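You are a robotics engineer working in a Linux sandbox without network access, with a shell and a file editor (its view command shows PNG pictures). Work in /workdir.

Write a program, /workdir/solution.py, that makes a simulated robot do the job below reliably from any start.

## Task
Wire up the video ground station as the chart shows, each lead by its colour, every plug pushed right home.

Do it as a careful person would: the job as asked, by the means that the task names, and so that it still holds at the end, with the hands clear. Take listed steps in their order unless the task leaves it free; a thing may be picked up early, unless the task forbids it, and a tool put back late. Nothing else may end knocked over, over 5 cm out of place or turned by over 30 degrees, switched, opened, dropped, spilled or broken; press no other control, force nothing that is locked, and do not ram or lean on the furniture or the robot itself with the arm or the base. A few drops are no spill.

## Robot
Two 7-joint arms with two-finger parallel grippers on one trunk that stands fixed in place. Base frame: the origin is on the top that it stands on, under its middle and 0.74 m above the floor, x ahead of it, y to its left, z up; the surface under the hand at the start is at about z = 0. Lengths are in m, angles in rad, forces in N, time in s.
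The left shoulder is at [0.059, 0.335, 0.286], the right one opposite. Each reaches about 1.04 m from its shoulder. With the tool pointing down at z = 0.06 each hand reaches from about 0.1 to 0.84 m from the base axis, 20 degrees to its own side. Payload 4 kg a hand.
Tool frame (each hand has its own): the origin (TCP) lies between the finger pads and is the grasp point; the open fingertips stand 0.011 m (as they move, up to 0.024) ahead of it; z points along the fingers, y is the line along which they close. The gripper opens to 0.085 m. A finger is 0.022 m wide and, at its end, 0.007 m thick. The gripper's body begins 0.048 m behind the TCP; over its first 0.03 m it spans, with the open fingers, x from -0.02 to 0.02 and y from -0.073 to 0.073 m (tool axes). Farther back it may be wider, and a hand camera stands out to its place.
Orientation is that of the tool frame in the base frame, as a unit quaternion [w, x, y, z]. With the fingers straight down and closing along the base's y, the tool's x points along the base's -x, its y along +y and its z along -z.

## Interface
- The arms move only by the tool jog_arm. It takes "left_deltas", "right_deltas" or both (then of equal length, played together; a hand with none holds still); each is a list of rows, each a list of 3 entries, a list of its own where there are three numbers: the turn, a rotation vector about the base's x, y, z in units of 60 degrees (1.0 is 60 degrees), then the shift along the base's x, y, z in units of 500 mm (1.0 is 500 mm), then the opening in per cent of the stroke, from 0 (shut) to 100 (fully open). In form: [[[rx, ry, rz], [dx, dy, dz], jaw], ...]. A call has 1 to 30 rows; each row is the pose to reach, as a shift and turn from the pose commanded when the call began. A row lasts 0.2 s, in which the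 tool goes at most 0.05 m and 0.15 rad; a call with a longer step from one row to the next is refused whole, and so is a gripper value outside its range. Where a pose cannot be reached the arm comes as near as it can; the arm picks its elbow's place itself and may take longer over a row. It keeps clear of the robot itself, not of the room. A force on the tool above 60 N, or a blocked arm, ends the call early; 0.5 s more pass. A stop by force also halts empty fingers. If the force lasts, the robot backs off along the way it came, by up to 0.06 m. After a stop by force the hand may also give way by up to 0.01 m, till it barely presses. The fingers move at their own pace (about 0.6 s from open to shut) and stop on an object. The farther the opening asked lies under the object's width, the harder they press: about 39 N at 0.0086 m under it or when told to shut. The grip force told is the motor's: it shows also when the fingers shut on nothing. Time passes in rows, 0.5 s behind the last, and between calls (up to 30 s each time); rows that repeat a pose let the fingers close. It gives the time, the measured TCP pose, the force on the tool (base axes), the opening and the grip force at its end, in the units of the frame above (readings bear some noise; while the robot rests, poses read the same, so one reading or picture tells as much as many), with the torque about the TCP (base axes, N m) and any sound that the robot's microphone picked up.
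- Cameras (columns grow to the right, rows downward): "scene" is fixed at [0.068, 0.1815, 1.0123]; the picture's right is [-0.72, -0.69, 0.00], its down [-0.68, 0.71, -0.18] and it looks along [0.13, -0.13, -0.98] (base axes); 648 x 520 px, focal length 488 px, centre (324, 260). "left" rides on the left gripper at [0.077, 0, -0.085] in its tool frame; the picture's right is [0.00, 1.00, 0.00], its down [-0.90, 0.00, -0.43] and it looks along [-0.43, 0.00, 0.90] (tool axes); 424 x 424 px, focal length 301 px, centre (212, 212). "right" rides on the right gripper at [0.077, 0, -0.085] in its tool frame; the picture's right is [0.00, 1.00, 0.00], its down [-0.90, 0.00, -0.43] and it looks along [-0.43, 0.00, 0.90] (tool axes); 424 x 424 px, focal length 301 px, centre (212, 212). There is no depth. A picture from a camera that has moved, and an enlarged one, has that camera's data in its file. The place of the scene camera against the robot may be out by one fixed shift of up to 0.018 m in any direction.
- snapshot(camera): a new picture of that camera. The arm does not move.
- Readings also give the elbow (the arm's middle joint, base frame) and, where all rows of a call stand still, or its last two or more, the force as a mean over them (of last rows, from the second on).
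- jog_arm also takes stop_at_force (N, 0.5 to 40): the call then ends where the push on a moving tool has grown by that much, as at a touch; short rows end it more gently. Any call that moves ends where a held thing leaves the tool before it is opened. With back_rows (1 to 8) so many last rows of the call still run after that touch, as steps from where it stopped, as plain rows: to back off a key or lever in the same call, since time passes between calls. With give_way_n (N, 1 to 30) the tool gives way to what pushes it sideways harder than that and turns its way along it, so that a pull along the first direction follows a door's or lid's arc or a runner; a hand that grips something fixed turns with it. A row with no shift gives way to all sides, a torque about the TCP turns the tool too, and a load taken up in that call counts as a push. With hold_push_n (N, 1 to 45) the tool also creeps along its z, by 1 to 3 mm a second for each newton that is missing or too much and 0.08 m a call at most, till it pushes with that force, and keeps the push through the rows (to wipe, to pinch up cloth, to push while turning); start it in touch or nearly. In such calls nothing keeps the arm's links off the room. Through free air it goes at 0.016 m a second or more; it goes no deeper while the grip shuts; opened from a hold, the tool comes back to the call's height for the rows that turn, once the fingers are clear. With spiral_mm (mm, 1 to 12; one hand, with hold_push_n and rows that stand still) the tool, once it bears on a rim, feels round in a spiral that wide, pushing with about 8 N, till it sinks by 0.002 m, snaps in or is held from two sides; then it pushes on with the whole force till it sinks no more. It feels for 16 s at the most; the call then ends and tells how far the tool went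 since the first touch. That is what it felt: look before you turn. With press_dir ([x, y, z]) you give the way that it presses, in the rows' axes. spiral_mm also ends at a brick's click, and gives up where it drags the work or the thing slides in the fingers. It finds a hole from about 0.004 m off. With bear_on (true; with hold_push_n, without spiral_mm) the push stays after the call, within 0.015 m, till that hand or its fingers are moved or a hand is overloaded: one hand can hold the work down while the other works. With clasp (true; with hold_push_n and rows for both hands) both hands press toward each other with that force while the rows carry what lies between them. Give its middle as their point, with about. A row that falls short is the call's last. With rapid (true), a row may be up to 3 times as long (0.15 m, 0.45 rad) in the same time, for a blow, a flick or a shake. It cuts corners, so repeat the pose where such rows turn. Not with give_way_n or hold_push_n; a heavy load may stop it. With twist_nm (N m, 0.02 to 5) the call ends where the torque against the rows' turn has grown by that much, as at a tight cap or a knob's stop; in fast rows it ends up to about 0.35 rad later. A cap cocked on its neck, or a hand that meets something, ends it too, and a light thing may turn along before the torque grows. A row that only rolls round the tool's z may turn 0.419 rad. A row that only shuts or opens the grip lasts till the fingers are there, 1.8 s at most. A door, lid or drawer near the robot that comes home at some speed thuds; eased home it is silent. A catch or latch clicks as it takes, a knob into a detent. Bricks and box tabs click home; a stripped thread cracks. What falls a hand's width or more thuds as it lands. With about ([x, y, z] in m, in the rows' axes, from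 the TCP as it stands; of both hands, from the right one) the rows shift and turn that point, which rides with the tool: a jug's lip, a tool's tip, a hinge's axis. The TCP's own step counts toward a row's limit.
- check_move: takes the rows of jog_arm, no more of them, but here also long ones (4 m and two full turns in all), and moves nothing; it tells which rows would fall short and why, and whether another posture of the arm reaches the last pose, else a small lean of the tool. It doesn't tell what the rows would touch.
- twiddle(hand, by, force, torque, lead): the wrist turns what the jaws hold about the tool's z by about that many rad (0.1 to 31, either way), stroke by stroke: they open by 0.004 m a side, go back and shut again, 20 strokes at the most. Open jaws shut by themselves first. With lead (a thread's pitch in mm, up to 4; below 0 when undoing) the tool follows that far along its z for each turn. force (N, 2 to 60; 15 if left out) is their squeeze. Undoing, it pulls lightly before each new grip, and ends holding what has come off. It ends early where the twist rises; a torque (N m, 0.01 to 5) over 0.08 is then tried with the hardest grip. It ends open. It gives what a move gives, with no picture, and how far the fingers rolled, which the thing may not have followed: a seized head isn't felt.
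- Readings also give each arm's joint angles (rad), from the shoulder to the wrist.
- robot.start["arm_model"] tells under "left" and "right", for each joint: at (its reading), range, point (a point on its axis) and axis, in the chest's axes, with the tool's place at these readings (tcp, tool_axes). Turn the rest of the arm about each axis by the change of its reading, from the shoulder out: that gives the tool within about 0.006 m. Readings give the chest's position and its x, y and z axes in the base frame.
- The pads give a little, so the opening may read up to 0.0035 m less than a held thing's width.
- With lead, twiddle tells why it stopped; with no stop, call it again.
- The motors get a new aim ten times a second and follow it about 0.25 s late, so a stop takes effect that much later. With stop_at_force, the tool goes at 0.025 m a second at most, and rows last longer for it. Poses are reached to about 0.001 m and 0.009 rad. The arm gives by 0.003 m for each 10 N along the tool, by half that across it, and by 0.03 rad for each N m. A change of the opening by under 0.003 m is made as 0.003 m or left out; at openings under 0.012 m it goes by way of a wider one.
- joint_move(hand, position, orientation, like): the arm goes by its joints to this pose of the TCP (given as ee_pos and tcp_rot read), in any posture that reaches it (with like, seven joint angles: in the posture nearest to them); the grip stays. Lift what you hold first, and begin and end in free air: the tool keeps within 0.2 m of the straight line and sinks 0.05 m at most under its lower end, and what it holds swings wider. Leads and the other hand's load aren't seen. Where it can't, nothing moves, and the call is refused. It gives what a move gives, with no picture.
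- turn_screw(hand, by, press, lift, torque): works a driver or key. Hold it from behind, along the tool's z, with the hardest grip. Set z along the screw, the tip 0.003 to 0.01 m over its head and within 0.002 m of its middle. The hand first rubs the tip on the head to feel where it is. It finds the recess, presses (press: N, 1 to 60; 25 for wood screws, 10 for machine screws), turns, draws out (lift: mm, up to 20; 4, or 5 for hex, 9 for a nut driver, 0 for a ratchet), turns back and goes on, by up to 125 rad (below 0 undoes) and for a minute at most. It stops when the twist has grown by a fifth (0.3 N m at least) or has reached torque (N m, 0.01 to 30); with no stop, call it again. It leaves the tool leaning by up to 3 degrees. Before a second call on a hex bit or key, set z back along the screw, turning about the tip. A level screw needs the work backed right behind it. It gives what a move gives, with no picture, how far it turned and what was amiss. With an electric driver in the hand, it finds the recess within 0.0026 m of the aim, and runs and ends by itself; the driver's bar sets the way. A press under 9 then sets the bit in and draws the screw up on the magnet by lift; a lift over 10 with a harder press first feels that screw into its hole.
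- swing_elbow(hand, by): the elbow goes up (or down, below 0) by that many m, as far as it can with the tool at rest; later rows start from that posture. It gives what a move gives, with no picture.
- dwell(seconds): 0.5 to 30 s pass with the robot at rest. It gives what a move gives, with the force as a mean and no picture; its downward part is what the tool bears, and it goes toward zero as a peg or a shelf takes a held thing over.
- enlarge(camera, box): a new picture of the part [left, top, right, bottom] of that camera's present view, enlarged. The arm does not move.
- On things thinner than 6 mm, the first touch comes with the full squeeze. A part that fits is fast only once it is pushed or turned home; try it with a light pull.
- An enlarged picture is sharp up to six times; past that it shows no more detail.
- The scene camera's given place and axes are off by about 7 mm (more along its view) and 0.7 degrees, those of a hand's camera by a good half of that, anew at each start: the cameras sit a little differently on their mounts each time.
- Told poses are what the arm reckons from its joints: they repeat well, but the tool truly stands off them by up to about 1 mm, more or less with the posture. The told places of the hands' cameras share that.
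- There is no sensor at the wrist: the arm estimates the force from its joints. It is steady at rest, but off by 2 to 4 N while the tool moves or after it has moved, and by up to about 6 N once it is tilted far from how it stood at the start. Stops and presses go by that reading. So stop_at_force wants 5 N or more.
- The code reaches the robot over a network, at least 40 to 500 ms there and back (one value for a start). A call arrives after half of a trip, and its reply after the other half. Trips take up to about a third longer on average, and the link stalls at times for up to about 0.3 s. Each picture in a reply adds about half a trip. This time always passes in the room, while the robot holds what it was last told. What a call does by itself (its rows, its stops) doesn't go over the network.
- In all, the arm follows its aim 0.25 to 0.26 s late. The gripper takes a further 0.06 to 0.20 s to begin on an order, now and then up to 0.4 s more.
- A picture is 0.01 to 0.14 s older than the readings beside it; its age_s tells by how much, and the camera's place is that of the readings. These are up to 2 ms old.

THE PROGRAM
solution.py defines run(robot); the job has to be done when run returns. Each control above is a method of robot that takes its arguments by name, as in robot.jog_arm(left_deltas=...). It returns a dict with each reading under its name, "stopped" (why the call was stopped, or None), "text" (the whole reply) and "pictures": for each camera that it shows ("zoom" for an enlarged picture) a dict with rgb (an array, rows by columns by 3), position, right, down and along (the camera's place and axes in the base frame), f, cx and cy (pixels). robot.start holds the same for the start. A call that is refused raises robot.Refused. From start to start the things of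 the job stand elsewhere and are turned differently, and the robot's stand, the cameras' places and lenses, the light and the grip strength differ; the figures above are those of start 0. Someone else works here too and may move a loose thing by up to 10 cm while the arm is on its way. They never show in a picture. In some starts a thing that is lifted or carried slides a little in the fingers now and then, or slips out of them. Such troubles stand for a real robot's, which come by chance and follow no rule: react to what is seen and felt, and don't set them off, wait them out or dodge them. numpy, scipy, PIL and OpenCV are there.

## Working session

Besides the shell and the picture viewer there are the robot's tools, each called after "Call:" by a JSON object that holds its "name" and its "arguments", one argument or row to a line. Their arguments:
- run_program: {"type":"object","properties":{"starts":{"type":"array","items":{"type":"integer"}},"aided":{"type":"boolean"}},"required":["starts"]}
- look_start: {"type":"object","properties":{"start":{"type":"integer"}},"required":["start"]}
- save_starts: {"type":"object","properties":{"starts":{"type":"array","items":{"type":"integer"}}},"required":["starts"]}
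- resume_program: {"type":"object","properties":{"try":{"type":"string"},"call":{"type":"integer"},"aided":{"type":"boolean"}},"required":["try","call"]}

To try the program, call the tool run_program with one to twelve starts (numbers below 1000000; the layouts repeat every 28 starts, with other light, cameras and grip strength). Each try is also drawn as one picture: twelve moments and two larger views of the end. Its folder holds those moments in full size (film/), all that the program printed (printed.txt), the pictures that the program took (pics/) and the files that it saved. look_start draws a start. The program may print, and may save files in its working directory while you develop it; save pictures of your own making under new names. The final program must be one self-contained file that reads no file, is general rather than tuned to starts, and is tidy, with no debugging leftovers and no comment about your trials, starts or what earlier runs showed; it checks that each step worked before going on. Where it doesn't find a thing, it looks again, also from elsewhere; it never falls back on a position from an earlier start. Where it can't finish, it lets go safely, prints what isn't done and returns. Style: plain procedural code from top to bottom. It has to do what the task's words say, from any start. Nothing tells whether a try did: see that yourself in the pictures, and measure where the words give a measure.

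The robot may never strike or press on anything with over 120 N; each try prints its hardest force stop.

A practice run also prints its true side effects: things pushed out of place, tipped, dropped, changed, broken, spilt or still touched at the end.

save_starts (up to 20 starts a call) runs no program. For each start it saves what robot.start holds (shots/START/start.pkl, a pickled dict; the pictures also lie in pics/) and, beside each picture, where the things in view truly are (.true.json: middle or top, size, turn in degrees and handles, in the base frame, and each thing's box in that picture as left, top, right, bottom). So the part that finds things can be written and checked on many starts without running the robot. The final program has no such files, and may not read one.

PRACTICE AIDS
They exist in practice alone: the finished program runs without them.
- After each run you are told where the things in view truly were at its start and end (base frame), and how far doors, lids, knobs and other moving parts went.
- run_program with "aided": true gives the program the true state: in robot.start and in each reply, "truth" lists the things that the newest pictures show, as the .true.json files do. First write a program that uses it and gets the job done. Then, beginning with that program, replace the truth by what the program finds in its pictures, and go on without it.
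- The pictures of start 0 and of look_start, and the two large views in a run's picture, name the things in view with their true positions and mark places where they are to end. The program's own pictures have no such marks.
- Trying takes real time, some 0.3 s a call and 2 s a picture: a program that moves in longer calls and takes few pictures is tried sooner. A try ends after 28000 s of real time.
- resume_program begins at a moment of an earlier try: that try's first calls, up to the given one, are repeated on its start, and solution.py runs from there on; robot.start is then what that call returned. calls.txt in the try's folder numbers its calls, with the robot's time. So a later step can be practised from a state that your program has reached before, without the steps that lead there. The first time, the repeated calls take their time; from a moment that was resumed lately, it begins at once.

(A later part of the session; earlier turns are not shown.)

```bash
cd /workdir && cat src/a_head.py src/b_plan.py src/c_move.py
```

```text
"""Wire up the video ground station: ten plugs, each found, picked up and pushed home.

A tool pose is [x, y, z, yaw, tilt, roll] in the base frame. With all angles zero the fingers point
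down and the hand camera is on the robot's side; tilt swings the fingertips forward, roll to the left.
The station frame lies on the table under the socket faces, x into the sockets and y to the left.
"""
import contextlib
import itertools

import cv2
import numpy as np
from scipy.optimize import least_squares
from scipy.spatial.transform import Rotation

HANDS = ("left", "right")
UP = np.array([0.0, 0.0, 1.0])

# The sockets from left to right, and the two that the chart joins with each lead, in the order of work.
SOCKET_NAMES = ("receiver 9 V", "receiver AV OUT", "recorder AV IN", "recorder AV OUT", "recorder 5 V",
                "hub 9 V", "hub 5 V", "hub 12 V", "monitor AV IN", "monitor 12 V")
SOCKETS = np.array([[0.0, y, 0.048] for y in
                    (0.282, 0.238, 0.168, 0.125, 0.082, 0.013, -0.030, -0.073, -0.160, -0.205)])
VIDEO_SOCKETS = (1, 2, 3, 8)
WIRING = {"orange": (9, 7), "green": (8, 3), "white": (6, 4), "red": (5, 0), "yellow": (1, 2)}
CABLE_LENGTHS = {"orange": 0.33, "green": 0.5, "white": 0.29, "red": 0.5, "yellow": 0.28}
# Leads that may lie where others will hang: which others, and a place (station frame) that those leave free.
ASIDE = {"yellow": (("orange",), (-0.12, -0.29, 0.0)), "red": (("orange", "green"), (-0.225, -0.2, 0.0))}

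# Each lead against the table, in its full colour and paled by glare: the logarithms of red over green,
# of green over blue and (scaled) of the brightness.
LEAD_TINTS = {"green": ((-0.95, 0.25, 0.1), (-0.85, 0.07, 0.15)), "red": ((0.72, -0.19, 0.27), (0.25, -0.3, 0.3)),
              "orange": ((0.3, 0.45, 0.33), (-0.02, 0.15, 0.33)), "white": ((-0.23, -0.24, 0.4), (-0.3, -0.34, 0.35)),
              "yellow": ((-0.17, 0.7, 0.33), (-0.32, 0.14, 0.33))}
# For each lead, a mix of red, green and blue in which its edges stand out.
LEAD_CONTRASTS = {"green": (-1, 1, 0), "red": (1, -1, 0), "orange": (1, -0.1, -0.9), "white": (-0.6, 0, 1),
                  "yellow": (0.3, 0.7, -1)}
CONE = (0.0045, 0.003)
SURVEY_PLACES = ((-0.12, 0.03), (-0.09, 0.3), (-0.11, -0.24), (-0.01, 0.36), (-0.22, 0.2), (-0.22, -0.15))

# Keep-out boxes as x, y and z ranges: round the station in its frame, round the robot in the base frame.
STATION_BOXES = np.array([
    [[0.000, 0.075], [0.211, 0.309], [0.0, 0.086]],     # receiver
    [[0.000, 0.075], [0.056, 0.194], [0.0, 0.086]],     # recorder
    [[0.000, 0.075], [-0.099, 0.039], [0.0, 0.097]],    # hub
    [[0.000, 0.055], [-0.293, -0.117], [0.0, 0.200]],   # monitor
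    [[-0.008, 0.085], [-0.315, 0.330], [0.0, 0.014]],   # board
    [[0.040, 0.076], [0.205, 0.311], [0.0, 0.167]],     # antennas
    [[0.130, 0.300], [-0.300, 0.330], [0.0, 0.270]],    # chart
    [[-0.210, 0.300], [-0.800, -0.372], [0.0, 0.055]],  # the work next door
    [[0.280, 1.000], [-2.000, 2.000], [-1.0, 2.000]],   # back wall
    [[-2.000, 2.000], [0.450, 1.000], [-1.0, 2.000]]])  # side wall
SEATED_BOX = np.array([[-0.045, 0.0], [-0.006, 0.006], [-0.006, 0.006]])
ROBOT_BOXES = np.array([
    [[-0.10, 0.07], [-0.06, 0.06], [0.0, 0.11]],        # foot of the mast
    [[-0.06, 0.025], [-0.025, 0.025], [0.0, 1.10]],     # mast
    [[0.00, 0.11], [0.28, 0.385], [0.0, 0.30]],         # arm bases
    [[0.00, 0.11], [-0.385, -0.28], [0.0, 0.30]],
    [[-1.00, -0.10], [-2.00, 2.00], [0.0, 2.00]]])      # behind the robot

# The hand as balls (x, y, z, radius) in the tool frame: fingers, knuckles, body, camera and wrist.
HAND_BALLS = np.array(
    [[x, s * y, z, r] for s in (-1, 1) for x, y, z, r in
     [(0, 0.016, 0.013, 0.009), (0, 0.022, -0.005, 0.013), (0, 0.035, -0.025, 0.017), (0, 0.047, -0.05, 0.02),
      (0, 0.035, -0.075, 0.022), (-0.043, 0.012, -0.093, 0.014), (-0.043, 0.012, -0.11, 0.014),
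      (0.082, 0.008, -0.1, 0.022), (0.058, 0.027, -0.15, 0.024)]]
    + [[0, 0, -0.11, 0.039], [0, 0, -0.14, 0.039], [0, 0, -0.18, 0.045], [0, 0, -0.23, 0.047]])
CAMERA_IN_TOOL = np.array([0.077, 0.0, -0.085])
FINGERTIP = 0.0235
OPEN, SHUT = 25, 0
MOST_STEPS = 80
HOME = np.array([0.5, 0.2, -0.3, 1.6, 0.1, 1.35, 2.3])
PARKED = np.array([0.0, 0.0, 0.0, 0.6, 0.0, 1.7, 2.8])


class Trouble(Exception):
    """A step did not work out."""


# ---------------------------------------------------------------- geometry

def turn(axis, angle):
    """Rotation matrices about x, y or z."""
    vector = np.asarray(angle, float)[..., None] * np.eye(3)["xyz".index(axis)]
    return Rotation.from_rotvec(vector.reshape(-1, 3)).as_matrix().reshape(vector.shape[:-1] + (3, 3))


def tool_axes(pose):
    pose = np.asarray(pose)
    return turn("z", pose[..., 3]) @ turn("x", pose[..., 5]) @ turn("y", np.pi - pose[..., 4])


def wrap(angle):
    return (angle + np.pi) % (2 * np.pi) - np.pi


def moved(pose, shift):
    return np.r_[pose[:3] + shift, pose[3:]]


def to_base(station, points):
    """Station-frame points in the base frame; a station is [x, y, z, yaw]."""
    return np.asarray(points) @ turn("z", station[3]).T + station[:3]


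def to_station(station, points):
    return (np.asarray(points) - station[:3]) @ turn("z", station[3])


def box_distance(points, boxes):
    """Distance from each point to the nearest box, negative inside it."""
    outside = np.abs(points[..., None, :] - boxes.mean(2)) - (boxes[..., 1] - boxes[..., 0]) / 2
    return (np.linalg.norm(np.maximum(outside, 0), axis=-1) + np.minimum(outside.max(-1), 0)).min(-1)


def free_space(job, points):
    """Distance from each point to the station with its seated plugs, the room and the robot's stand."""
    boxes = np.concatenate([STATION_BOXES, SOCKETS[list(job["seated"]), :, None] + SEATED_BOX])
    return np.minimum(box_distance(to_station(job["station"], points), boxes), box_distance(points, ROBOT_BOXES))


def aim(target, distance, ahead, yaw, tilt, roll=0.0):
    """The pose whose camera sees the target at this distance, by the angle 'ahead' in front of the tool's z."""
    angles = np.array([yaw, tilt, roll])
    in_tool = CAMERA_IN_TOOL + distance * np.array([-np.sin(ahead), 0, np.cos(ahead)])
    return np.r_[target - tool_axes(np.r_[0, 0, 0, angles]) @ in_tool, angles]


# ---------------------------------------------------------------- arm model and planning

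def forward(job, hand, joints):
    """For rows of joint angles: TCP, tool axes, and a point and the direction of each joint's axis."""
    model = job["model"][hand]
    rotation = np.tile(np.eye(3), (len(joints), 1, 1))
    shift = np.tile(job["chest"], (len(joints), 1))
    points, axes = [], []
    for point, axis, angle in zip(np.array(model["point"]), np.array(model["axis"]), (joints - model["at"]).T):
        points.append(rotation @ point + shift)
        axes.append(rotation @ axis)
        rotation = rotation @ Rotation.from_rotvec(np.outer(angle, axis / np.linalg.norm(axis))).as_matrix()
        shift = points[-1] - rotation @ point
    return (rotation @ model["tcp"] + shift, rotation @ np.transpose(model["tool_axes"]),
            np.stack(points, 1), np.stack(axes, 1))


def step_towards(job, hand, joints, poses):
    """The smallest change of the joints toward the poses, as the arm's controller makes it, and the error before."""
    tcp, axes, points, directions = forward(job, hand, joints)
    jacobian = np.concatenate([np.cross(directions, tcp[:, None] - points), directions], 2)
    spin = Rotation.from_matrix(tool_axes(poses) @ axes.transpose(0, 2, 1)).as_rotvec()
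    error = np.hstack([poses[:, :3] - tcp, spin])
    normal = jacobian.transpose(0, 2, 1) @ jacobian + 1e-5 * np.eye(6)
    change = (jacobian @ np.linalg.solve(normal, error[..., None]))[..., 0]
    change /= np.maximum(1, np.abs(change).max(1, keepdims=True) / 0.4)
    return joints + change, np.linalg.norm(error, axis=1)


def skeleton(job, hand, joints):
    """For rows of joint angles: six points each along the upper arm, the forearm and the hand; TCP and tool axes."""
    tcp, axes, points, _ = forward(job, hand, joints)
    corners = (points[:, 1], points[:, 3], points[:, 5], tcp)
    bones = [start + (end - start) * k / 6 for start, end in zip(corners, corners[1:]) for k in range(1, 7)]
    return np.stack(bones, 1), tcp, axes


def strain(job, hand, joints, leeway=0.0):
    """How near each posture is to a joint limit, an obstacle or the parked arm: 0 is easy, 1 or more is not allowed."""
    bones, tcp, axes = skeleton(job, hand, joints)
    arm_gap = np.linalg.norm(bones[:, :16, None] - job["other arm"][hand], axis=-1).min((1, 2))
    balls = tcp[:, None] + HAND_BALLS[:, :3] @ axes.transpose(0, 2, 1)
    hand_gap = (free_space(job, balls) - HAND_BALLS[:, 3]).min(1) - leeway
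    link_gap = free_space(job, bones[:, 2:12]).min(1) - 0.055
    table_gap = (balls[..., 2] - HAND_BALLS[:, 3])[:, HAND_BALLS[:, 2] < 0].min(1)
    limits = np.array(job["model"][hand]["range"])
    margin = np.minimum(joints - limits[:, 0], limits[:, 1] - joints).min(1)
    margin = np.minimum(margin, joints[:, 3] - 0.25)
    return np.max([(0.012 - hand_gap) / 0.01, (0.05 - link_gap) / 0.04, (0.012 - table_gap) / 0.01,
                   (0.17 - arm_gap) / 0.055, (0.3 - margin) / 0.21, np.zeros(len(joints))], 0)


def path_strain(job, hand, joints, paths):
    """The worst strain when the arm, from these postures, follows these paths of poses."""
    worst = np.zeros(len(joints))
    for leg in range(1, paths.shape[1]):
        way = paths[:, leg] - paths[:, leg - 1]
        count = int(max(np.abs(way[:, :3]).max() / 0.025, np.abs(way[:, 3:]).max() / 0.12)) + 1
        for k in range(1, count + 1):
            live = np.flatnonzero(worst < 1)
            if not len(live):
                return worst
            poses = paths[live, leg - 1] + way[live] * k / count
            joints = joints.copy()
            for _ in range(2):
                joints[live], error = step_towards(job, hand, joints[live], poses)
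            worst[live] = np.max([worst[live], strain(job, hand, joints[live]), error > 0.03], 0)
    return worst


def swing_strain(job, hand, start, ends):
    """The worst strain on the straight way in joint space, with the fingers well above the table."""
    worst = np.zeros(len(ends))
    for k in np.linspace(0.05, 0.95, 19):
        joints = start + (ends - start) * k
        low = forward(job, hand, joints)[0][:, 2] < 0.09
        worst = np.max([worst, strain(job, hand, joints, min(0.016, 0.08 * k)), low], 0)
    return worst


def postures(job, hand, poses):
    """Joint angles that reach the poses with the elbow in various places, and the pose that each belongs to."""
    side = 1 if hand == "right" else -1
    leans = np.array([-1.3, -0.8, -0.35, 0.1, 0.6, 1.2])
    which = np.repeat(np.arange(len(poses)), len(leans))
    lean = np.tile(leans, len(poses)) * side
    shoulder = job["chest"] + job["model"][hand]["point"][1]
    wrist = (poses[:, :3] - 0.309 * tool_axes(poses)[..., 2] - shoulder)[which]
    heading = np.arctan2(wrist[:, 1], wrist[:, 0])
    joints = np.tile([0.0, 0.45, 0.0, 1.7, 0.0, 1.0, 0.0], (len(which), 1))
    joints[:, 0], joints[:, 2] = side * (heading + lean), side * lean
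    joints[:, 6] = np.pi + side * (poses[which, 3] - heading)
    for _ in range(16):
        joints, error = step_towards(job, hand, joints, poses[which])
    return wrap(joints[error < 0.002]), which[error < 0.002]


def plan(job, paths, costs, hands=HANDS):
    """The cheapest way to follow one of the paths: (index of the path, hand, postures to swing through).
    After setbacks the costs are blurred, so that the same thing is not tried over and over."""
    paths, costs = np.array(paths), costs + 0.4 * np.clip(job["setbacks"] - 1, 0, 3) * job["dice"].random(len(costs))
    best, best_cost = None, np.inf
    for batch, hand in itertools.product(np.split(costs.argsort(), range(40, len(costs), 40)), hands):
        if not len(batch) or costs[batch[0]] > best_cost - 0.2:
            break
        joints, which = postures(job, hand, paths[batch, 0])
        roomy = strain(job, hand, joints, 0.018) < 1
        if not roomy.any():
            continue
        joints, which = joints[roomy], batch[which[roomy]]
        worst = np.maximum(strain(job, hand, joints, 0.018), path_strain(job, hand, joints, paths[which]))
        joints, which, worst = joints[worst < 1], which[worst < 1], worst[worst < 1]
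        if not len(which):
            continue
        now = job["joints"][hand]
        direct = swing_strain(job, hand, now, joints) < 1
        by_home = (swing_strain(job, hand, HOME, joints) < 1) & (swing_strain(job, hand, now, HOME[None]) < 1)
        cost = costs[which] + worst ** 2 + 0.03 * np.abs(joints - now).sum(1) + 0.15 * (hand != job["hand"])
        cost += np.where(direct, 0, np.where(by_home, 0.2, np.inf))
        k = cost.argmin()
        if cost[k] < best_cost:
            best, best_cost = (which[k], hand, [joints[k]] if direct[k] else [HOME, joints[k]]), cost[k]
    return best


# ---------------------------------------------------------------- moving

def note(job, reply):
    """Keep the readings of a reply, and count the pops of plugs that come loose."""
    job["reply"] = reply
    job["pops"] += str(reply.get("heard")).count("pop")
    job["joints"] = {hand: np.array(reply[hand + "_joint angles"]) for hand in HANDS}
    return reply


def reading(job, name):
    return np.array(job["reply"][job["hand"] + "_" + name])


def measured(job):
    """The working hand's measured pose, with its yaw taken near the commanded one."""
    axes = Rotation.from_quat(np.roll(reading(job, "tcp_rot"), -1)).as_matrix() @ turn("y", np.pi)
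    yaw, roll, pitch = Rotation.from_matrix(axes).as_euler("ZXY")
    return np.r_[reading(job, "ee_pos"), job["pose"][3] + wrap(yaw - job["pose"][3]), -pitch, roll]


def move(job, *poses, jaw=None, step=0.04, **options):
    """Take the working hand through the poses; returns the last reply, also where the move ends early."""
    job["jaw"] = job["jaw"] if jaw is None else jaw
    rows, last = [], job["pose"]
    for pose in poses:
        way = pose - last
        count = int(max(np.linalg.norm(way[:3]) / step, np.abs(way[3:]).sum() / 0.11)) + 1
        rows += [last + way * k / count for k in range(1, count + 1)]
        last = pose
    for first in range(0, len(rows), 26):
        start, part = job["pose"], np.array(rows[first:first + 26])
        spins = Rotation.from_matrix(tool_axes(part) @ tool_axes(start).T).as_rotvec() / np.radians(60)
        deltas = [[spin.tolist(), shift.tolist(), job["jaw"]] for spin, shift in zip(spins, (part - start)[:, :3] / 0.5)]
        reply = note(job, job["robot"].jog_arm(**{job["hand"] + "_deltas": deltas}, **options))
        job["pose"] = part[-1]
        if reply["stopped"] or np.linalg.norm(reading(job, "ee_pos") - part[-1, :3]) > 0.02:
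            job["pose"] = measured(job)
            break
    return reply


def travel(job, *poses, **options):
    """A move through free air, which has to arrive."""
    reply = move(job, *poses, **options)
    job["pose"] = measured(job)
    if reply["stopped"] or np.linalg.norm(job["pose"][:3] - poses[-1][:3]) > 0.02:
        raise Trouble(reply["stopped"] or "the hand fell short of its goal")


def settle(job, pose):
    """Travel to the pose, and make up for what the arm lacks there."""
    for _ in range(3):
        travel(job, pose, step=0.015)
        if np.abs((job["pose"] - pose) * [1, 1, 1, 0.08, 0.08, 0.05]).max() < 0.0006:
            break


def swing(job, goal):
    """Take the working arm to a posture along a straight line in joint space."""
    hand = job["hand"]
    start = job["joints"][hand]
    count = int(np.abs(goal - start)[:6].max() / 1.0) + 1
    for k in range(1, count + 1):
        joints = start + (goal - start) * k / count
        tcp, axes, _, _ = forward(job, hand, joints[None])
        quaternion = np.roll(Rotation.from_matrix(axes[0]).as_quat(), 1)
        reply = note(job, job["robot"].joint_move(hand=hand, position=tcp[0].tolist(),
                                                  orientation=quaternion.tolist(), like=joints.tolist()))
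        job["pose"] = measured(job)
        if reply["stopped"]:
            raise Trouble(reply["stopped"])


def park(job):
    """Fold the working arm up, out of the other's way."""
    hand = job["hand"]
    now = job["joints"][hand]
    goal = PARKED.copy()
    goal[6] = np.round(now[6] / PARKED[6]) * PARKED[6]
    if swing_strain(job, hand, now, goal[None])[0] >= 1:
        swing(job, HOME)
        goal = PARKED
    swing(job, goal)


def begin_path(job, paths, costs, hands=HANDS):
    """Bring a hand to the first pose of the best path that it can follow; returns that path's index, or None."""
    found = plan(job, paths, costs, hands)
    if found is None:
        return None
    index, hand, stops = found
    if hand != job["hand"]:
        park(job)
        job["hand"] = hand
    for joints in stops:
        swing(job, joints)
    job["pose"] = np.array(paths[index][0])
    job["pose"] = measured(job)
    job["station"] = job["stations"].get(hand, job["station"])
    return index
```

```bash
cd /workdir && cat src/f_find.py src/g_act.py | head -c 29000
```

```text
# ---------------------------------------------------------------- finding plugs

def overlook(job, x, y):
    """Bring a camera high above this place in front of the station. False if no hand gets there."""
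    options = list(itertools.product((0.0, 0.4, -0.4), (0.0, -0.2), (0.0, 0.2, -0.2)))
    paths = [[aim(to_base(job["station"], [x, y, 0]), 0.39, 0.13, *angles)] for angles in options]
    return begin_path(job, paths, np.abs(options) @ [0.4, 1, 1]) is not None


def survey(job, place):
    """A view from high above the place (station frame), or from as near to it as a hand gets."""
    if not any(overlook(job, min(place[0], -0.06), place[1] * share) for share in (1.0, 0.8, 0.55, 0.3)):
        raise Trouble("no hand gets a view of the table")
    job["overview"] = look(job)
    return job["overview"]


def glances(job, place):
    """A view from above the place. If the table is washed out in it, enlarged parts follow, each exposed anew."""
    if overlook(job, *place):
        view = look(job)
        if place == SURVEY_PLACES[0]:
            job["overview"] = view
        yield view
        size = len(view["rgb"])
        if np.percentile(view["rgb"][:size // 2].max(2), 80) > 215:
            for corner in itertools.product((0.0, 0.3, 0.6), (0.0, 0.25)):
                yield enlarged(job, size * np.array(corner), 0.4 * size)


def search(job, colour, wanted):
    """Look round until so many loose plugs of this colour are plainly seen. Gives them, the plainest first."""
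    found = []
    for view in (view for place in SURVEY_PLACES for view in glances(job, place)):
        found += spot_plugs(job, view, colour, view["position"] + [0.06, 0, 0], 0.27)
        found.sort(key=lambda entry: -entry[0])
        found = [(score, plug) for k, (score, plug) in enumerate(found)
                 if all(np.linalg.norm(plug[0] - other[0]) > 0.012 for _, other in found[:k])]
        dbg(job, 'search', colour, round(view['f']), [(round(s, 2), to_station(job['station'], p[0])[:2], round(heading(p)[0], 2)) for s, p in found[:4]])
        if sum(score > 0.8 for score, _ in found) >= wanted:
            break
    return [plug for _, plug in found]


def measure(job, colour, rough):
    """Look at a plug closely from three sides. Gives it (None if it isn't made out) and the cables round it."""
    options = list(itertools.product((0.0, 0.4, -0.4), (0.0, -0.2, -0.4, 0.2), (0.0, 0.25, -0.25, 0.5, -0.5)))
    paths = [[moved(aim(rough[0], 0.33, 0.17, *angles), turn("z", angles[0]) @ offset)
              for offset in ([0.04, 0.09, 0], [-0.07, 0, 0], [0.04, -0.09, 0])] for angles in options]
    index = begin_path(job, paths, np.abs(options) @ [0.4, 1, 1])
    if index is None:
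        return None, None
    views = [look_closely(job, rough[0], 0.05)]
    for pose in paths[index][1:]:
        travel(job, pose)
        views.append(look_closely(job, rough[0], 0.05))
    guesses = [plug for _, plug in spot_plugs(job, views[1], colour, rough[0], 0.05)[:2]] + [rough]
    best, best_share = None, 0.0
    for guess, flip, rise in itertools.product(guesses, (0, np.pi), (0, 0.008)):
        guess = plug_at(guess[0] + rise * UP, heading(guess)[0] + flip)
        plug, shares = fit_plug(views, colour, guess, [0.01, 0.01, 0.006, 0.15, 0.15, 0.3])
        share = np.mean(shares) - np.linalg.norm(plug[0] - rough[0]) * 3
        if share > best_share:
            best, best_share = plug, share
    dbg(job, 'measure', colour, job['hand'], round(best_share, 2), best and (best[0], np.degrees(heading(best))), truth=best)
    return (best, stray_cables(views, colour, best)) if best_share > 0.6 else (None, None)


def stray_cables(views, colour, plug):
    """Points round the plug where all views agree that a lead is, the plug itself left out."""
    x, y, z = np.meshgrid(np.arange(-0.046, 0.046, 0.002), np.arange(-0.025, 0.026, 0.002), np.arange(0.001, 0.056, 0.002))
    points = plug[0] * [1, 1, 0] + np.stack([x, y, z], -1).reshape(len(x), -1, 3) @ turn("z", heading(plug)[0]).T
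    covered, coloured = [], []
    for view in views:
        mask = np.zeros(view["rgb"].shape[:2], np.uint8)
        for part in plug_shape():
            cv2.fillConvexPoly(mask, cv2.convexHull(project(view, on_plug(plug, part)).astype(np.int32)), 1)
        covered.append(sample(view, cv2.dilate(mask, np.ones((9, 9), np.uint8)), points) > 0)
        coloured.append({name: sample(view, image, points) > 0.5 for name, image in lead_maps(view).items()})
    covered, below = np.array(covered), points[..., 2] < plug[0][2] + 0.005
    taken = np.zeros(points.shape[:2], bool)
    for name in WIRING:
        seen = np.array([maps[name] for maps in coloured])
        if name == colour:
            taken |= (seen | covered).all(0) & (covered.sum(0) <= 1)
        else:
            taken |= (seen | covered & below).all(0) & seen.any(0)
    return points[taken]


def clutter(cables, pose):
    """How many of the points lie in the fingers' way to this pose, or between them."""
    local = (cables - pose[:3]) @ tool_axes(pose)
    return int(((np.abs(local[:, :2]) < [0.013, 0.0182]).all(1) & (local[:, 2] < FINGERTIP - 0.001)).sum())


def trace_cable(view, colour, plug):
    """Follow the cable from a plug's tail; gives (point, direction, length so far) along it."""
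    image = cv2.GaussianBlur(lead_maps(view)[colour], (0, 0), 1.0)
    point, yaw = np.r_[on_plug(plug, [-0.022, 0, 0])[:2], 0.002], heading(plug)[0] + np.pi
    found, gap = [], 0
    for k in range(1, 45):
        yaws = yaw + np.linspace(-0.5, 0.5, 21)
        ways = np.column_stack([np.cos(yaws), np.sin(yaws), 0 * yaws])
        scores = sample(view, image, point + ways[:, None] * np.arange(0.003, 0.0125, 0.001)[:, None]).mean(1)
        best = (scores - 0.15 * np.abs(yaws - yaw)).argmax()
        point, yaw = point + 0.005 * ways[best], yaws[best]
        gap = 0 if scores[best] > 0.25 else gap + 1
        if gap > 5:
            break
        if not gap:
            found.append((point, yaw, 0.022 + 0.005 * k))
    return found


def free_places(job, colour, wish, radius, loops=()):
    """Places that were clear in the last overview, near the wish, within the lead's length and if possible not
    under the loops of the given leads. They are in the station frame, the best first."""
    places = grid(np.array([-0.29, -0.35, 0.002]), np.array([0.003, 0, 0]), np.array([0, 0.003, 0]), 85, 220)
    view = job["overview"]
    taken = sample(view, np.max(list(lead_maps(view).values()), 0), to_base(job["station"], places), 1) > 0.4
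    room = 0.003 * cv2.distanceTransform((~taken).astype(np.uint8), cv2.DIST_L2, 3)
    distance = np.linalg.norm((places - wish)[..., :2], axis=2)
    merit = np.minimum(room, 0.04) - 0.1 * distance - 0.03 * under_loop(places, loops)
    merit[(distance > radius) | (np.abs(places[..., 0] + 0.16) > 0.08) | (np.abs(places[..., 1] + 0.025) > 0.285)] = -1
    for index in job["seated"].keys() & WIRING[colour]:
        merit[np.linalg.norm(places - SOCKETS[index], axis=2) > CABLE_LENGTHS[colour] - 0.06] = -1
    found = []
    while merit.max() > -1 and len(found) < 16:
        found.append(places[np.unravel_index(merit.argmax(), merit.shape)] * [1, 1, 0])
        merit[np.linalg.norm(places - found[-1], axis=2) < 0.03] = -1
    return found


def empty_sockets(job, colour):
    return [index for index in WIRING[colour] if index not in job["seated"]]


def finished_leads(job):
    return [colour for colour in WIRING if not empty_sockets(job, colour)]


def under_loop(places, colours):
    """Whether places (station frame) lie where one of these leads hangs once it is plugged in."""
    under = np.zeros(places.shape[:-1], bool)
    for colour in colours:
        span = SOCKETS[list(WIRING[colour]), 1]
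        under |= (places[..., 0] > -0.2) & (np.abs(places[..., 1] - span.mean()) < np.ptp(span) / 2 + 0.04)
    return under


def check_sockets(job):
    """Look closely at each plug that was put in. Gives (fault, socket, plug), the worst first. The fault is over 1
    if the plug stands proud or askew or is hard to make out, and infinite if it isn't seen at all."""
    findings = []
    for group in ((0, 1, 2), (3, 4, 5, 6), (7, 8, 9)):
        filled = [index for index in group if index in job["seated"]]
        y = SOCKETS[list(group), 1].mean()
        if filled and not any(overlook(job, -0.1, y * share) for share in (1.0, 0.7, 0.3)):
            raise Trouble("no hand gets a view of the sockets")
        for index in filled:
            home = plug_at(to_base(job["station"], SOCKETS[index] - [0.014, 0, 0]), job["station"][3])
            view = look_closely(job, home[0], 0.035)
            plug, (share,) = max((fit_plug([view], job["seated"][index], (on_plug(home, [out, 0, 0]), home[1]),
                                           [0.004, 0.002, 0.0003, 0.3, 0.02, 0.15]) for out in (0.0, -0.006)),
                                 key=lambda fit: fit[1][0])
            out, skew = (home[0] - plug[0]) @ home[1][:, 0], wrap(heading(plug)[0] - job["station"][3])
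            dbg(job, 'check', index, round(share, 2), round(1000 * out, 1), round(np.degrees(skew), 1), truth=plug)
            top = on_plug(plug, grid(np.array([-0.011, -0.003, 0.006]), np.array([0.002, 0, 0]), np.array([0, 0.002, 0]), 12, 4))
            if sample(view, lead_maps(view)[job["seated"][index]], top).mean() < 0.6:
                findings.append((np.inf, index, home))
            else:
                findings.append((max(out / 0.003, abs(skew) / 0.1, (1 - share) / 0.5), index, plug))
    return sorted(findings, key=lambda finding: -finding[0])


# ---------------------------------------------------------------- poses and paths
# A hold is (the plug's centre in the tool frame, the tool's tilt against the plug).

def pinch_pose(point, yaw, tilt, clearance):
    """The pose with the fingertips at the point, but their lowest corner no nearer to the table than the clearance."""
    angles = np.array([yaw, tilt, 0.0])
    tip = np.r_[point[:2], max(point[2], clearance + 0.011 * abs(np.sin(tilt)))]
    return np.r_[tip - FINGERTIP * tool_axes(np.r_[0, 0, 0, angles])[:, 2], angles]


def grip_pose(plug, tilt, along, rise, flip=0.0):
    """The pose that takes the plug by its sides, with the fingertips so far along it and above its underside."""
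    yaw, pitch = heading(plug)
    tip = on_plug(plug, [along, 0, 0]) + (rise - 0.006 + 0.011 * abs(np.sin(tilt))) * UP
    return pinch_pose(tip, yaw + flip, tilt + pitch * np.cos(flip), 0.0012)


def hold_of(plug, pose):
    return (plug[0] - pose[:3]) @ tool_axes(pose), pose[4] - heading(plug)[1]


def held_plug(hold, pose):
    axes = tool_axes(pose)
    return pose[:3] + axes @ hold[0], axes @ turn("y", hold[1] - np.pi)


def holding(job, hold, centre, roll, yaw=0.0):
    """The pose that holds the plug level, with its centre and yaw given in the station frame."""
    angles = np.array([job["station"][3] + yaw, hold[1], roll])
    return np.r_[to_base(job["station"], centre) - tool_axes(np.r_[0, 0, 0, angles]) @ hold[0], angles]


def backed(pose, distance):
    return moved(pose, -distance * tool_axes(pose)[:, 2])


def raised(job, pose, inward):
    """A pose from which the arm can swing: above this one, and by the share 'inward' nearer to the table's middle."""
    place = to_station(job["station"], pose[:3])
    place = place + inward * ([-0.13, 0.03, 0.0] - place) * [1, 0.4, 0]
    return np.r_[to_base(job["station"], np.r_[place[:2], 0.15]), pose[3:]]


def plugging_paths(job, plug, cables, index):
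    """Ways from above the plug, by a grip and the lane in front of the station, into the socket and away.
    Gives the paths, their costs and their grips."""
    paths, costs, grips = [], [], []
    x, y, _ = to_station(job["station"], plug[0])
    socket, yaw = SOCKETS[index], wrap(heading(plug)[0] - job["station"][3])
    for tilt in (0.2, 0.42, 0.08, 0.58):
        options = [(tilt, -0.004, 0.0012), (tilt, -0.008, 0.0012), (tilt, -0.004, 0.0042)][:3 if tilt < 0.5 else 2]
        crowds = np.array([clutter(cables, grip_pose(plug, *option)) for option in options])
        grip_costs = np.where(crowds > 22 + 8 * job["setbacks"], np.inf, 0.04 * crowds + [0, 0.35, 0.45][:len(options)])
        dbg(job, 'clutter', tilt, crowds) if crowds.any() else None
        if np.isinf(grip_costs).all():
            continue
        option = options[grip_costs.argmin()]
        grip = grip_pose(plug, *option)
        hold = hold_of(plug, grip)
        for spin, roll, (lane, inward) in itertools.product({yaw, yaw - 2 * np.pi * np.sign(yaw) * (abs(yaw) > 1.8)},
                                                            (0.0, 0.25, -0.25, 0.5, -0.5), ((-0.13, 0.2), (-0.08, 0.9))):
            grip = np.r_[grip[:3], job["station"][3] + spin, grip[4:]]
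            via = holding(job, hold, [np.clip(x, -0.16, lane), y + 0.35 * (socket[1] - y), 0.075], 0.4 * roll, 0.6 * spin)
            front = holding(job, hold, [lane, socket[1], 0.075], roll)
            near, home = (holding(job, hold, socket + [depth, 0, 0], roll) for depth in (-0.044, -0.014))
            hover, away = backed(grip, 0.05), backed(home, 0.04)
            paths.append([raised(job, hover, inward), hover, grip, hover, via, front, near, home, away, raised(job, away, 0.8)])
            costs.append(grip_costs.min() + abs(tilt - 0.2) + 0.1 * abs(spin) + 0.8 * abs(roll) + 2 * lane)
            grips.append(option)
    return paths, costs, grips


def hoisting_paths(job, colour, plug, path, landing, side):
    """Variants of a plugging path, with the hand turned in many ways, that lift the whole lead clear and lay it down
    in a bow to the given side, the other plug at the landing place. Gives the paths and their costs."""
    centre, level = hold_of(plug, path[2])
    start = np.clip(to_station(job["station"], plug[0]), [-0.19, -0.27, 0], [-0.11, 0.31, 0])
    bow = np.array([[0.025, 0, 0.04], [0.025, 0, 0], [-0.06, 0.01, -0.08], [-0.08, 0.06, -0.14], [-0.06, 0.09, -0.19]])

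    def over(place, share, yaw, tilt, roll):
        nose = tilt - level
        height = share * (CABLE_LENGTHS[colour] + 0.04 + 0.045 * np.sin(nose))
        return holding(job, (centre, tilt), place + turn("z", yaw) @ [0.062 * np.cos(nose), 0, height], roll, yaw)

    paths, costs = [], []
    for lift, share, width in np.minimum(job["dice"].uniform([0.65, 0.75, 0.3], [1.25, 1.6, 1.7], (600, 3)), 1):
        first, second = job["dice"].uniform([[-0.8, 0.1, -0.5], [-0.5, 0.1, -0.5]], [[0.8, 0.7, 0.4], [1.0, 0.7, 0.65]])
        poses = [over(start + 0.03 * UP, lift, *first)]
        poses += [over(landing + offset * [width, width * side, share], share, *second) for offset in bow]
        paths.append(path[:4] + path[:1] + poses + path[5:])
        costs.append(2 * (1 - lift) + 5 * (1 - share) + (1 - width) + 0.1 * np.abs([first, second]).sum())
    return paths, costs


def crosses_leads(job, colour, plug, index):
    """Whether a loose lead's other plug would be dragged through plugged-in leads on its way to its socket."""
    (other,) = set(WIRING[colour]) - {index}
    y, goal = to_station(job["station"], plug[0])[1], SOCKETS[other, 1]
    return other not in job["seated"] and any((SOCKETS[k, 1] - y) * (SOCKETS[k, 1] - goal) < 0 for k in job["seated"])


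def landing_place(job, colour, index):
    """Where to lay a hoisted lead's other plug, and on which side of that place the socket of the held one is."""
    span = SOCKETS[list(WIRING[colour]), 1].sum() - 2 * SOCKETS[index, 1]
    wish = np.array([-0.115, SOCKETS[index, 1] + np.sign(span) * max(0.7 * abs(span), 0.065), 0])
    survey(job, wish)
    return free_places(job, colour, wish, 0.06)[0], -np.sign(span)


def handy_places(job, colour, plug, wish, radius, loops):
    """Up to three clear places near the wish from which a hand could take the plug to its socket."""
    survey(job, wish)
    places = []
    for place in free_places(job, colour, wish, radius, loops):
        laid = plug_at(to_base(job["station"], place + [-0.005, 0, 0.006]), job["station"][3])
        paths, costs, _ = plugging_paths(job, laid, np.zeros((0, 3)), empty_sockets(job, colour)[0])
        if len(places) < 3 and np.linalg.norm(laid[0] - plug[0]) > 0.03 and plan(job, paths, costs):
            places.append(place)
    return places


# ---------------------------------------------------------------- handling plugs

def close_on(job, grip):
    """Go down to the grip and shut the fingers."""
    settle(job, backed(grip, 0.022))
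    move(job, grip, step=0.008, stop_at_force=15)
    dbg(job, 'down', 1000 * (measured(job) - grip), reading(job, 'wrist_force'))
    if np.linalg.norm(measured(job)[:3] - grip[:3]) > 0.0045:
        raise Trouble("the fingers met something on the way down")
    move(job, job["pose"], jaw=SHUT)
    dbg(job, 'shut', reading(job, 'width'), 1000 * (measured(job) - grip), reading(job, 'wrist_force'))


def take(job, colour, plug, option, path):
    """From above, look at the plug once more and close the fingers on it. Gives the hold."""
    job["retreat"] = [path[1], path[0]]
    travel(job, path[1])
    seen, (share,) = fit_plug([look_closely(job, plug[0], 0.035)], colour, plug, [0.005, 0.005, 0.0002, 0.03, 0.003, 0.1])
    dbg(job, 'hover', round(share, 2), 1000 * (seen[0] - plug[0]) @ plug[1], np.degrees(np.subtract(heading(seen), heading(plug))), truth=seen)
    if share < 0.5:
        raise Trouble("the plug is no longer where it was")
    grip = grip_pose(seen, *option)
    grip[3] = path[2][3] + wrap(grip[3] - path[2][3])
    close_on(job, grip)
    if not 0.0100 < reading(job, "width") < 0.0132:
        raise Trouble("the fingers did not close on the plug alone")
    job["lead"], job["retreat"] = colour, []
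    centre, tilt = hold_of(seen, measured(job))
    return centre * [1, 0, 1], tilt


def carry(job, *poses):
    travel(job, *poses, step=0.02)


def pause(job, seconds):
    """Hold still while the cable, which is slow to follow its plug, comes to rest."""
    note(job, job["robot"].dwell(seconds=seconds))


def line_up(job, colour, hold, index):
    """Look at the held plug and the socket together. Gives the holds worth trying, the likeliest first,
    and the socket's place as it is seen."""
    pose = measured(job)
    plug = held_plug(hold, pose)
    view = look_closely(job, on_plug(plug, [0.012, 0, 0]), 0.04)
    fits = [fit_plug([view], colour, (on_plug(plug, [0, 0, rise]), plug[1]), [0.003, 0.001, 0.001, 0.02, 0.15, 0.01], 0.003)
            for rise in (0.0, 0.005, -0.005)]
    seen, (share,) = max(fits, key=lambda fit: fit[1][0] - 10 * np.linalg.norm(fit[0][0] - plug[0]))
    sight = (plug[0] - view["position"]) / np.linalg.norm(plug[0] - view["position"])
    shift = seen[0] - plug[0]
    shift -= sight * (shift @ sight)
    nod = np.arcsin(seen[1][:, 0] @ plug[1][:, 2])
    slid = hold[0] + shift @ tool_axes(pose), hold[1] - np.sign(nod) * max(abs(nod) - 0.06, 0)
    holds = [slid, hold] if share > 0.55 + 60 * abs(shift[2]) else [hold, slid]
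    pixel, score = socket_match(view, job["station"], index, 0.005)
    ray = view["axes"] @ np.r_[(pixel - view["centre"]) / view["f"], 1] @ turn("z", job["station"][3])
    eye = to_station(job["station"], view["position"])
    offset = (eye - ray * eye[0] / ray[0] - SOCKETS[index]) @ turn("x", pose[5]) * (score > 0.55)
    dbg(job, 'line_up', round(share, 2), 1000 * shift @ plug[1], round(np.degrees(nod), 1), round(score, 2), 1000 * offset[1:], truth=plug)
    return holds, SOCKETS[index] + turn("x", pose[5]) @ (offset * [0, 1, 0.5])


def push(job, end):
    """Push the held plug firmly toward the pose. Tells whether it snapped home."""
    reply = move(job, end, step=0.002, stop_at_force=30)
    dbg(job, 'push', round(1000 * np.linalg.norm(measured(job)[:3] - end[:3]), 1), reply.get('heard'), reading(job, 'wrist_force'), reading(job, 'width'))
    return "snap" in str(reply.get("heard"))


def push_home(job, holds, index, socket, roll):
    """Push the plug in: higher or lower where its pin misses the hole, at another slant where it jams."""
    pin = 0.014 if index in VIDEO_SOCKETS else 0.009
    for hold in holds:
        lifts, nods = [0.0, 0.0025, -0.0025], [0.008, 0.048, -0.032, 0.088]
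        while lifts and nods:
            centre = socket + turn("x", roll) @ [-0.014 - pin, 0, lifts[0] - (0.014 + pin) * nods[0]]
            start, end = (holding(job, (hold[0], hold[1] + nods[0]), centre + [depth, 0, 0], roll)
                          for depth in (-0.005, pin + 0.016))
            settle(job, start)
            if push(job, end):
                return
            depth = np.linalg.norm(measured(job)[:3] - start[:3]) - 0.005
            (lifts if depth < 0.003 else nods).pop(0)
            travel(job, start, step=0.004)
    raise Trouble("the plug did not go in")


def let_go(job, path):
    """Take the push off a seated plug, open the fingers and draw them back."""
    pose = measured(job)
    move(job, moved(pose, turn("z", job["station"][3]) @ [0.001, 0, 0]), step=0.006)
    dbg(job, 'eased', 1000 * (measured(job) - pose), reading(job, 'wrist_force'))
    move(job, job["pose"], jaw=OPEN)
    dbg(job, 'opened', 1000 * (measured(job) - pose), reading(job, 'wrist_force'))
    travel(job, backed(pose, 0.04), step=0.015)
    travel(job, path[-1])


def plug_in(job, colour, plug, cables, index):
    """Take the plug to the socket and push it home. False if no hand can do that from where the plug lies."""
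    paths, costs, grips = plugging_paths(job, plug, cables, index)
    landing = None # dbg(
    hoist = crosses_leads(job, colour, plug, index)
    if hoist:
        low = plan(job, paths, costs)
        if low is None:
            return False
        landing, side = landing_place(job, colour, index)
        paths, costs = hoisting_paths(job, colour, plug, paths[low[0]], landing, side)
        grips = [grips[low[0]]] * len(paths)
    choice = begin_path(job, paths, costs)
    dbg(job, 'plug_in', colour, index, len(paths), choice is not None and (job['hand'], grips[choice], paths[choice][2][3], paths[choice][-1][5]), landing, choice is not None and landing is not None and (paths[choice][6][2:], costs[choice]))
    if choice is None:
        return False
    path, roll = paths[choice], paths[choice][-1][5]
    hold = take(job, colour, plug, grips[choice], path)
    way = path[3:-4] + [holding(job, hold, SOCKETS[index] + [-0.044, 0, 0], roll)]
    if hoist:
        carry(job, *way[:4])
        pause(job, 7)
    carry(job, *way[4 * hoist:])
    holds, socket = line_up(job, colour, hold, index)
    push_home(job, holds, index, socket, roll)
    job["seated"][index] = colour
    job["unchecked"].add(index)
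    let_go(job, path)
    return True


def forget_plug(job, index):
    """Count a socket as empty again; that accounts for one pop."""
    del job["seated"][index]
    job["pops"] = max(job["pops"] - 1, 0)


def press_again(job, index, plug):
    """Grip a plug that stands proud or askew in its socket, and push it home."""
    colour = job["seated"].pop(index)
    flat = plug_at([0, 0, 0.006], 0.0)
    centre = SOCKETS[index] + [min(to_station(job["station"], plug[0])[0], -0.014), 0, 0]
    holds, paths, costs = [], [], []
    for tilt, roll in itertools.product((0.2, 0.42), (0.0, 0.25, -0.25, 0.5, -0.5)):
        holds.append(hold_of(flat, grip_pose(flat, tilt, -0.004, 0.0012)))
        grip = holding(job, holds[-1], centre, roll)
        top = raised(job, backed(grip, 0.04), 0.8)
        paths.append([top, backed(grip, 0.04), grip, backed(grip, 0.04), top])
        costs.append(tilt + abs(roll) + 3 * abs(np.sin(roll) - plug[1][2, 1]))
    choice = begin_path(job, paths, costs)
    job["seated"][index] = colour
    if choice is None:
        raise Trouble("no hand gets at the socket " + SOCKET_NAMES[index])
    path = paths[choice]
    job["retreat"] = path[3:]
    travel(job, path[1])
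    close_on(job, path[2])
    if reading(job, "width") < 0.010:
        forget_plug(job, index)
        raise Trouble("the plug has left its socket")
    if push(job, holding(job, holds[choice], SOCKETS[index] + [0.002, 0, 0], path[2][5])):
        job["pops"] = max(job["pops"] - 1, 0)
    let_go(job, path)
    job["retreat"] = []


def set_down(job, path):
    """Follow a path that ends: over the place, down, back up, away. The fingers open when they are down."""
    carry(job, *path[:-3])
    move(job, path[-3], step=0.01, stop_at_force=12)
    pause(job, 3)
    move(job, job["pose"], jaw=OPEN)
    travel(job, path[-2], step=0.015)
    travel(job, path[-1])


def shift_plug(job, colour, plug, cables, places):
    """Pick the plug up either way round and lay it down at one of the places. False if no hand can do that."""
    grips, paths, costs = [], [], []
    yaw = wrap(heading(plug)[0] - job["station"][3])
    for option in itertools.product((0.0, 0.3, -0.3, 0.6), (0.0, 0.01, -0.01), (0.0012,), (0.0, np.pi)):
        grip = grip_pose(plug, *option)
        crowd = clutter(cables, grip)
        if crowd > 12 + 8 * job["setbacks"]:
            continue
        grip[3] = wrap(grip[3])
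        centre = (plug[0] - grip[:3]) @ tool_axes(grip)
        for (rank, place), share, inward in itertools.product(enumerate(places), (1.0, 0.5), (0.2, 0.9)):
            angles = np.array([grip[3] - share * yaw, option[0], 0.0])
            down = np.r_[to_base(job["station"], place + 0.007 * UP) - tool_axes(np.r_[0, 0, 0, angles]) @ centre, angles]
            hover, over = backed(grip, 0.06), backed(down, 0.06)
            paths.append([raised(job, hover, inward), hover, grip, hover, over, down, over, raised(job, over, 0.2)])
            costs.append(0.04 * crowd + 0.5 * abs(option[0]) + 30 * abs(option[1]) + 0.4 * (abs(yaw) * (1 - share) + rank))
            grips.append(option)
    choice = begin_path(job, paths, costs)
    dbg(job, 'shift', colour, len(places), len(paths), choice is not None and (job['hand'], grips[choice], to_station(job['station'], paths[choice][5][:3])[:2]))
    if choice is None:
        return False
    take(job, colour, plug, grips[choice], paths[choice])
    set_down(job, paths[choice][3:])
    return True


def drag_plug(job, colour, plug, places):
    """Pull the plug to one of the places by a free stretch of its cable. False if no hand can do that."""
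    view = survey(job, to_station(job["station"], on_plug(plug, [-0.04, 0, 0])))
    track = trace_cable(view, colour, plug)
    maps = lead_maps(view)
    taken = (maps.pop(colour) > 0.4).astype(np.uint8)
    if len(track) > 1:
        cv2.polylines(taken, [project(view, [point for point, _, _ in track]).astype(np.int32)], False, 0, 6)
    taken[np.max(list(maps.values()), 0) > 0.4] = 2
    anchors = to_base(job["station"], SOCKETS[list(job["seated"].keys() & WIRING[colour])] - [0.037, 0, 0])
    room = np.stack(np.meshgrid(np.arange(-0.013, 0.014, 0.002), np.arange(-0.018, 0.019, 0.002),
                                FINGERTIP - np.array([0.002, 0.012, 0.025, 0.04])), -1).reshape(1, -1, 3)
    paths, costs = [], []
    for (point, yaw, length), flip, tilt in itertools.product(track[1:-2:2][:14], (0.0, np.pi), (0.0, 0.35, -0.35)):
        grip = pinch_pose(point * [1, 1, 0], wrap(yaw + flip), tilt, 0.0003)
        crowd = sample(view, taken, grip[:3] + room @ tool_axes(grip).T).mean()
        if crowd > 0.08 + 0.03 * job["setbacks"]:
            continue
        for (rank, target), share in itertools.product(enumerate(to_base(job["station"], places)), (1.0, 0.4)):
            way = (target - plug[0]) * [1, 1, 0] / np.linalg.norm((target - plug[0])[:2])
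            spin = np.clip(wrap(np.arctan2(way[1], way[0]) - yaw), -0.8, 0.8)
            down = pinch_pose(target + way * length * share, grip[3] + spin * share, tilt, 0.006)
            hover, over = backed(grip, 0.05), backed(down, 0.045)
            if any(np.linalg.norm(down[:2] - anchor[:2]) > CABLE_LENGTHS[colour] - length - 0.03 for anchor in anchors):
                continue
            paths.append([raised(job, hover, 0.6), hover, grip, hover, over, down, over, raised(job, over, 0.2)])
            costs.append(40 * crowd + 6 * length + abs(tilt) - 0.5 * share + 0.3 * rank)
    choice = begin_path(job, paths, costs)
    dbg(job, 'drag', colour, len(places), len(paths), choice is not None and (job['hand'], to_station(job['station'], paths[choice][2][:3])[:2], paths[choice][2][3:5], to_station(job['station'], paths[choice][5][:3])[:2], costs[choice]))
    if choice is None:
        return False
    path = paths[choice]
    job["retreat"] = [path[1], path[0]]
    travel(job, path[1])
    close_on(job, path[2])
    if reading(job, "width") > 0.0045:
        raise Trouble("the fingers did not close on the one cable alone")
    job["lead"], job["retreat"] = colour, []
    set_down(job, path[3:])
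    return True


def lay_down(job):
    """Lay what the hand carries on a clear place nearby."""
    pose = job["pose"]
    x, y, _ = to_station(job["station"], pose[:3])
    here = 
```

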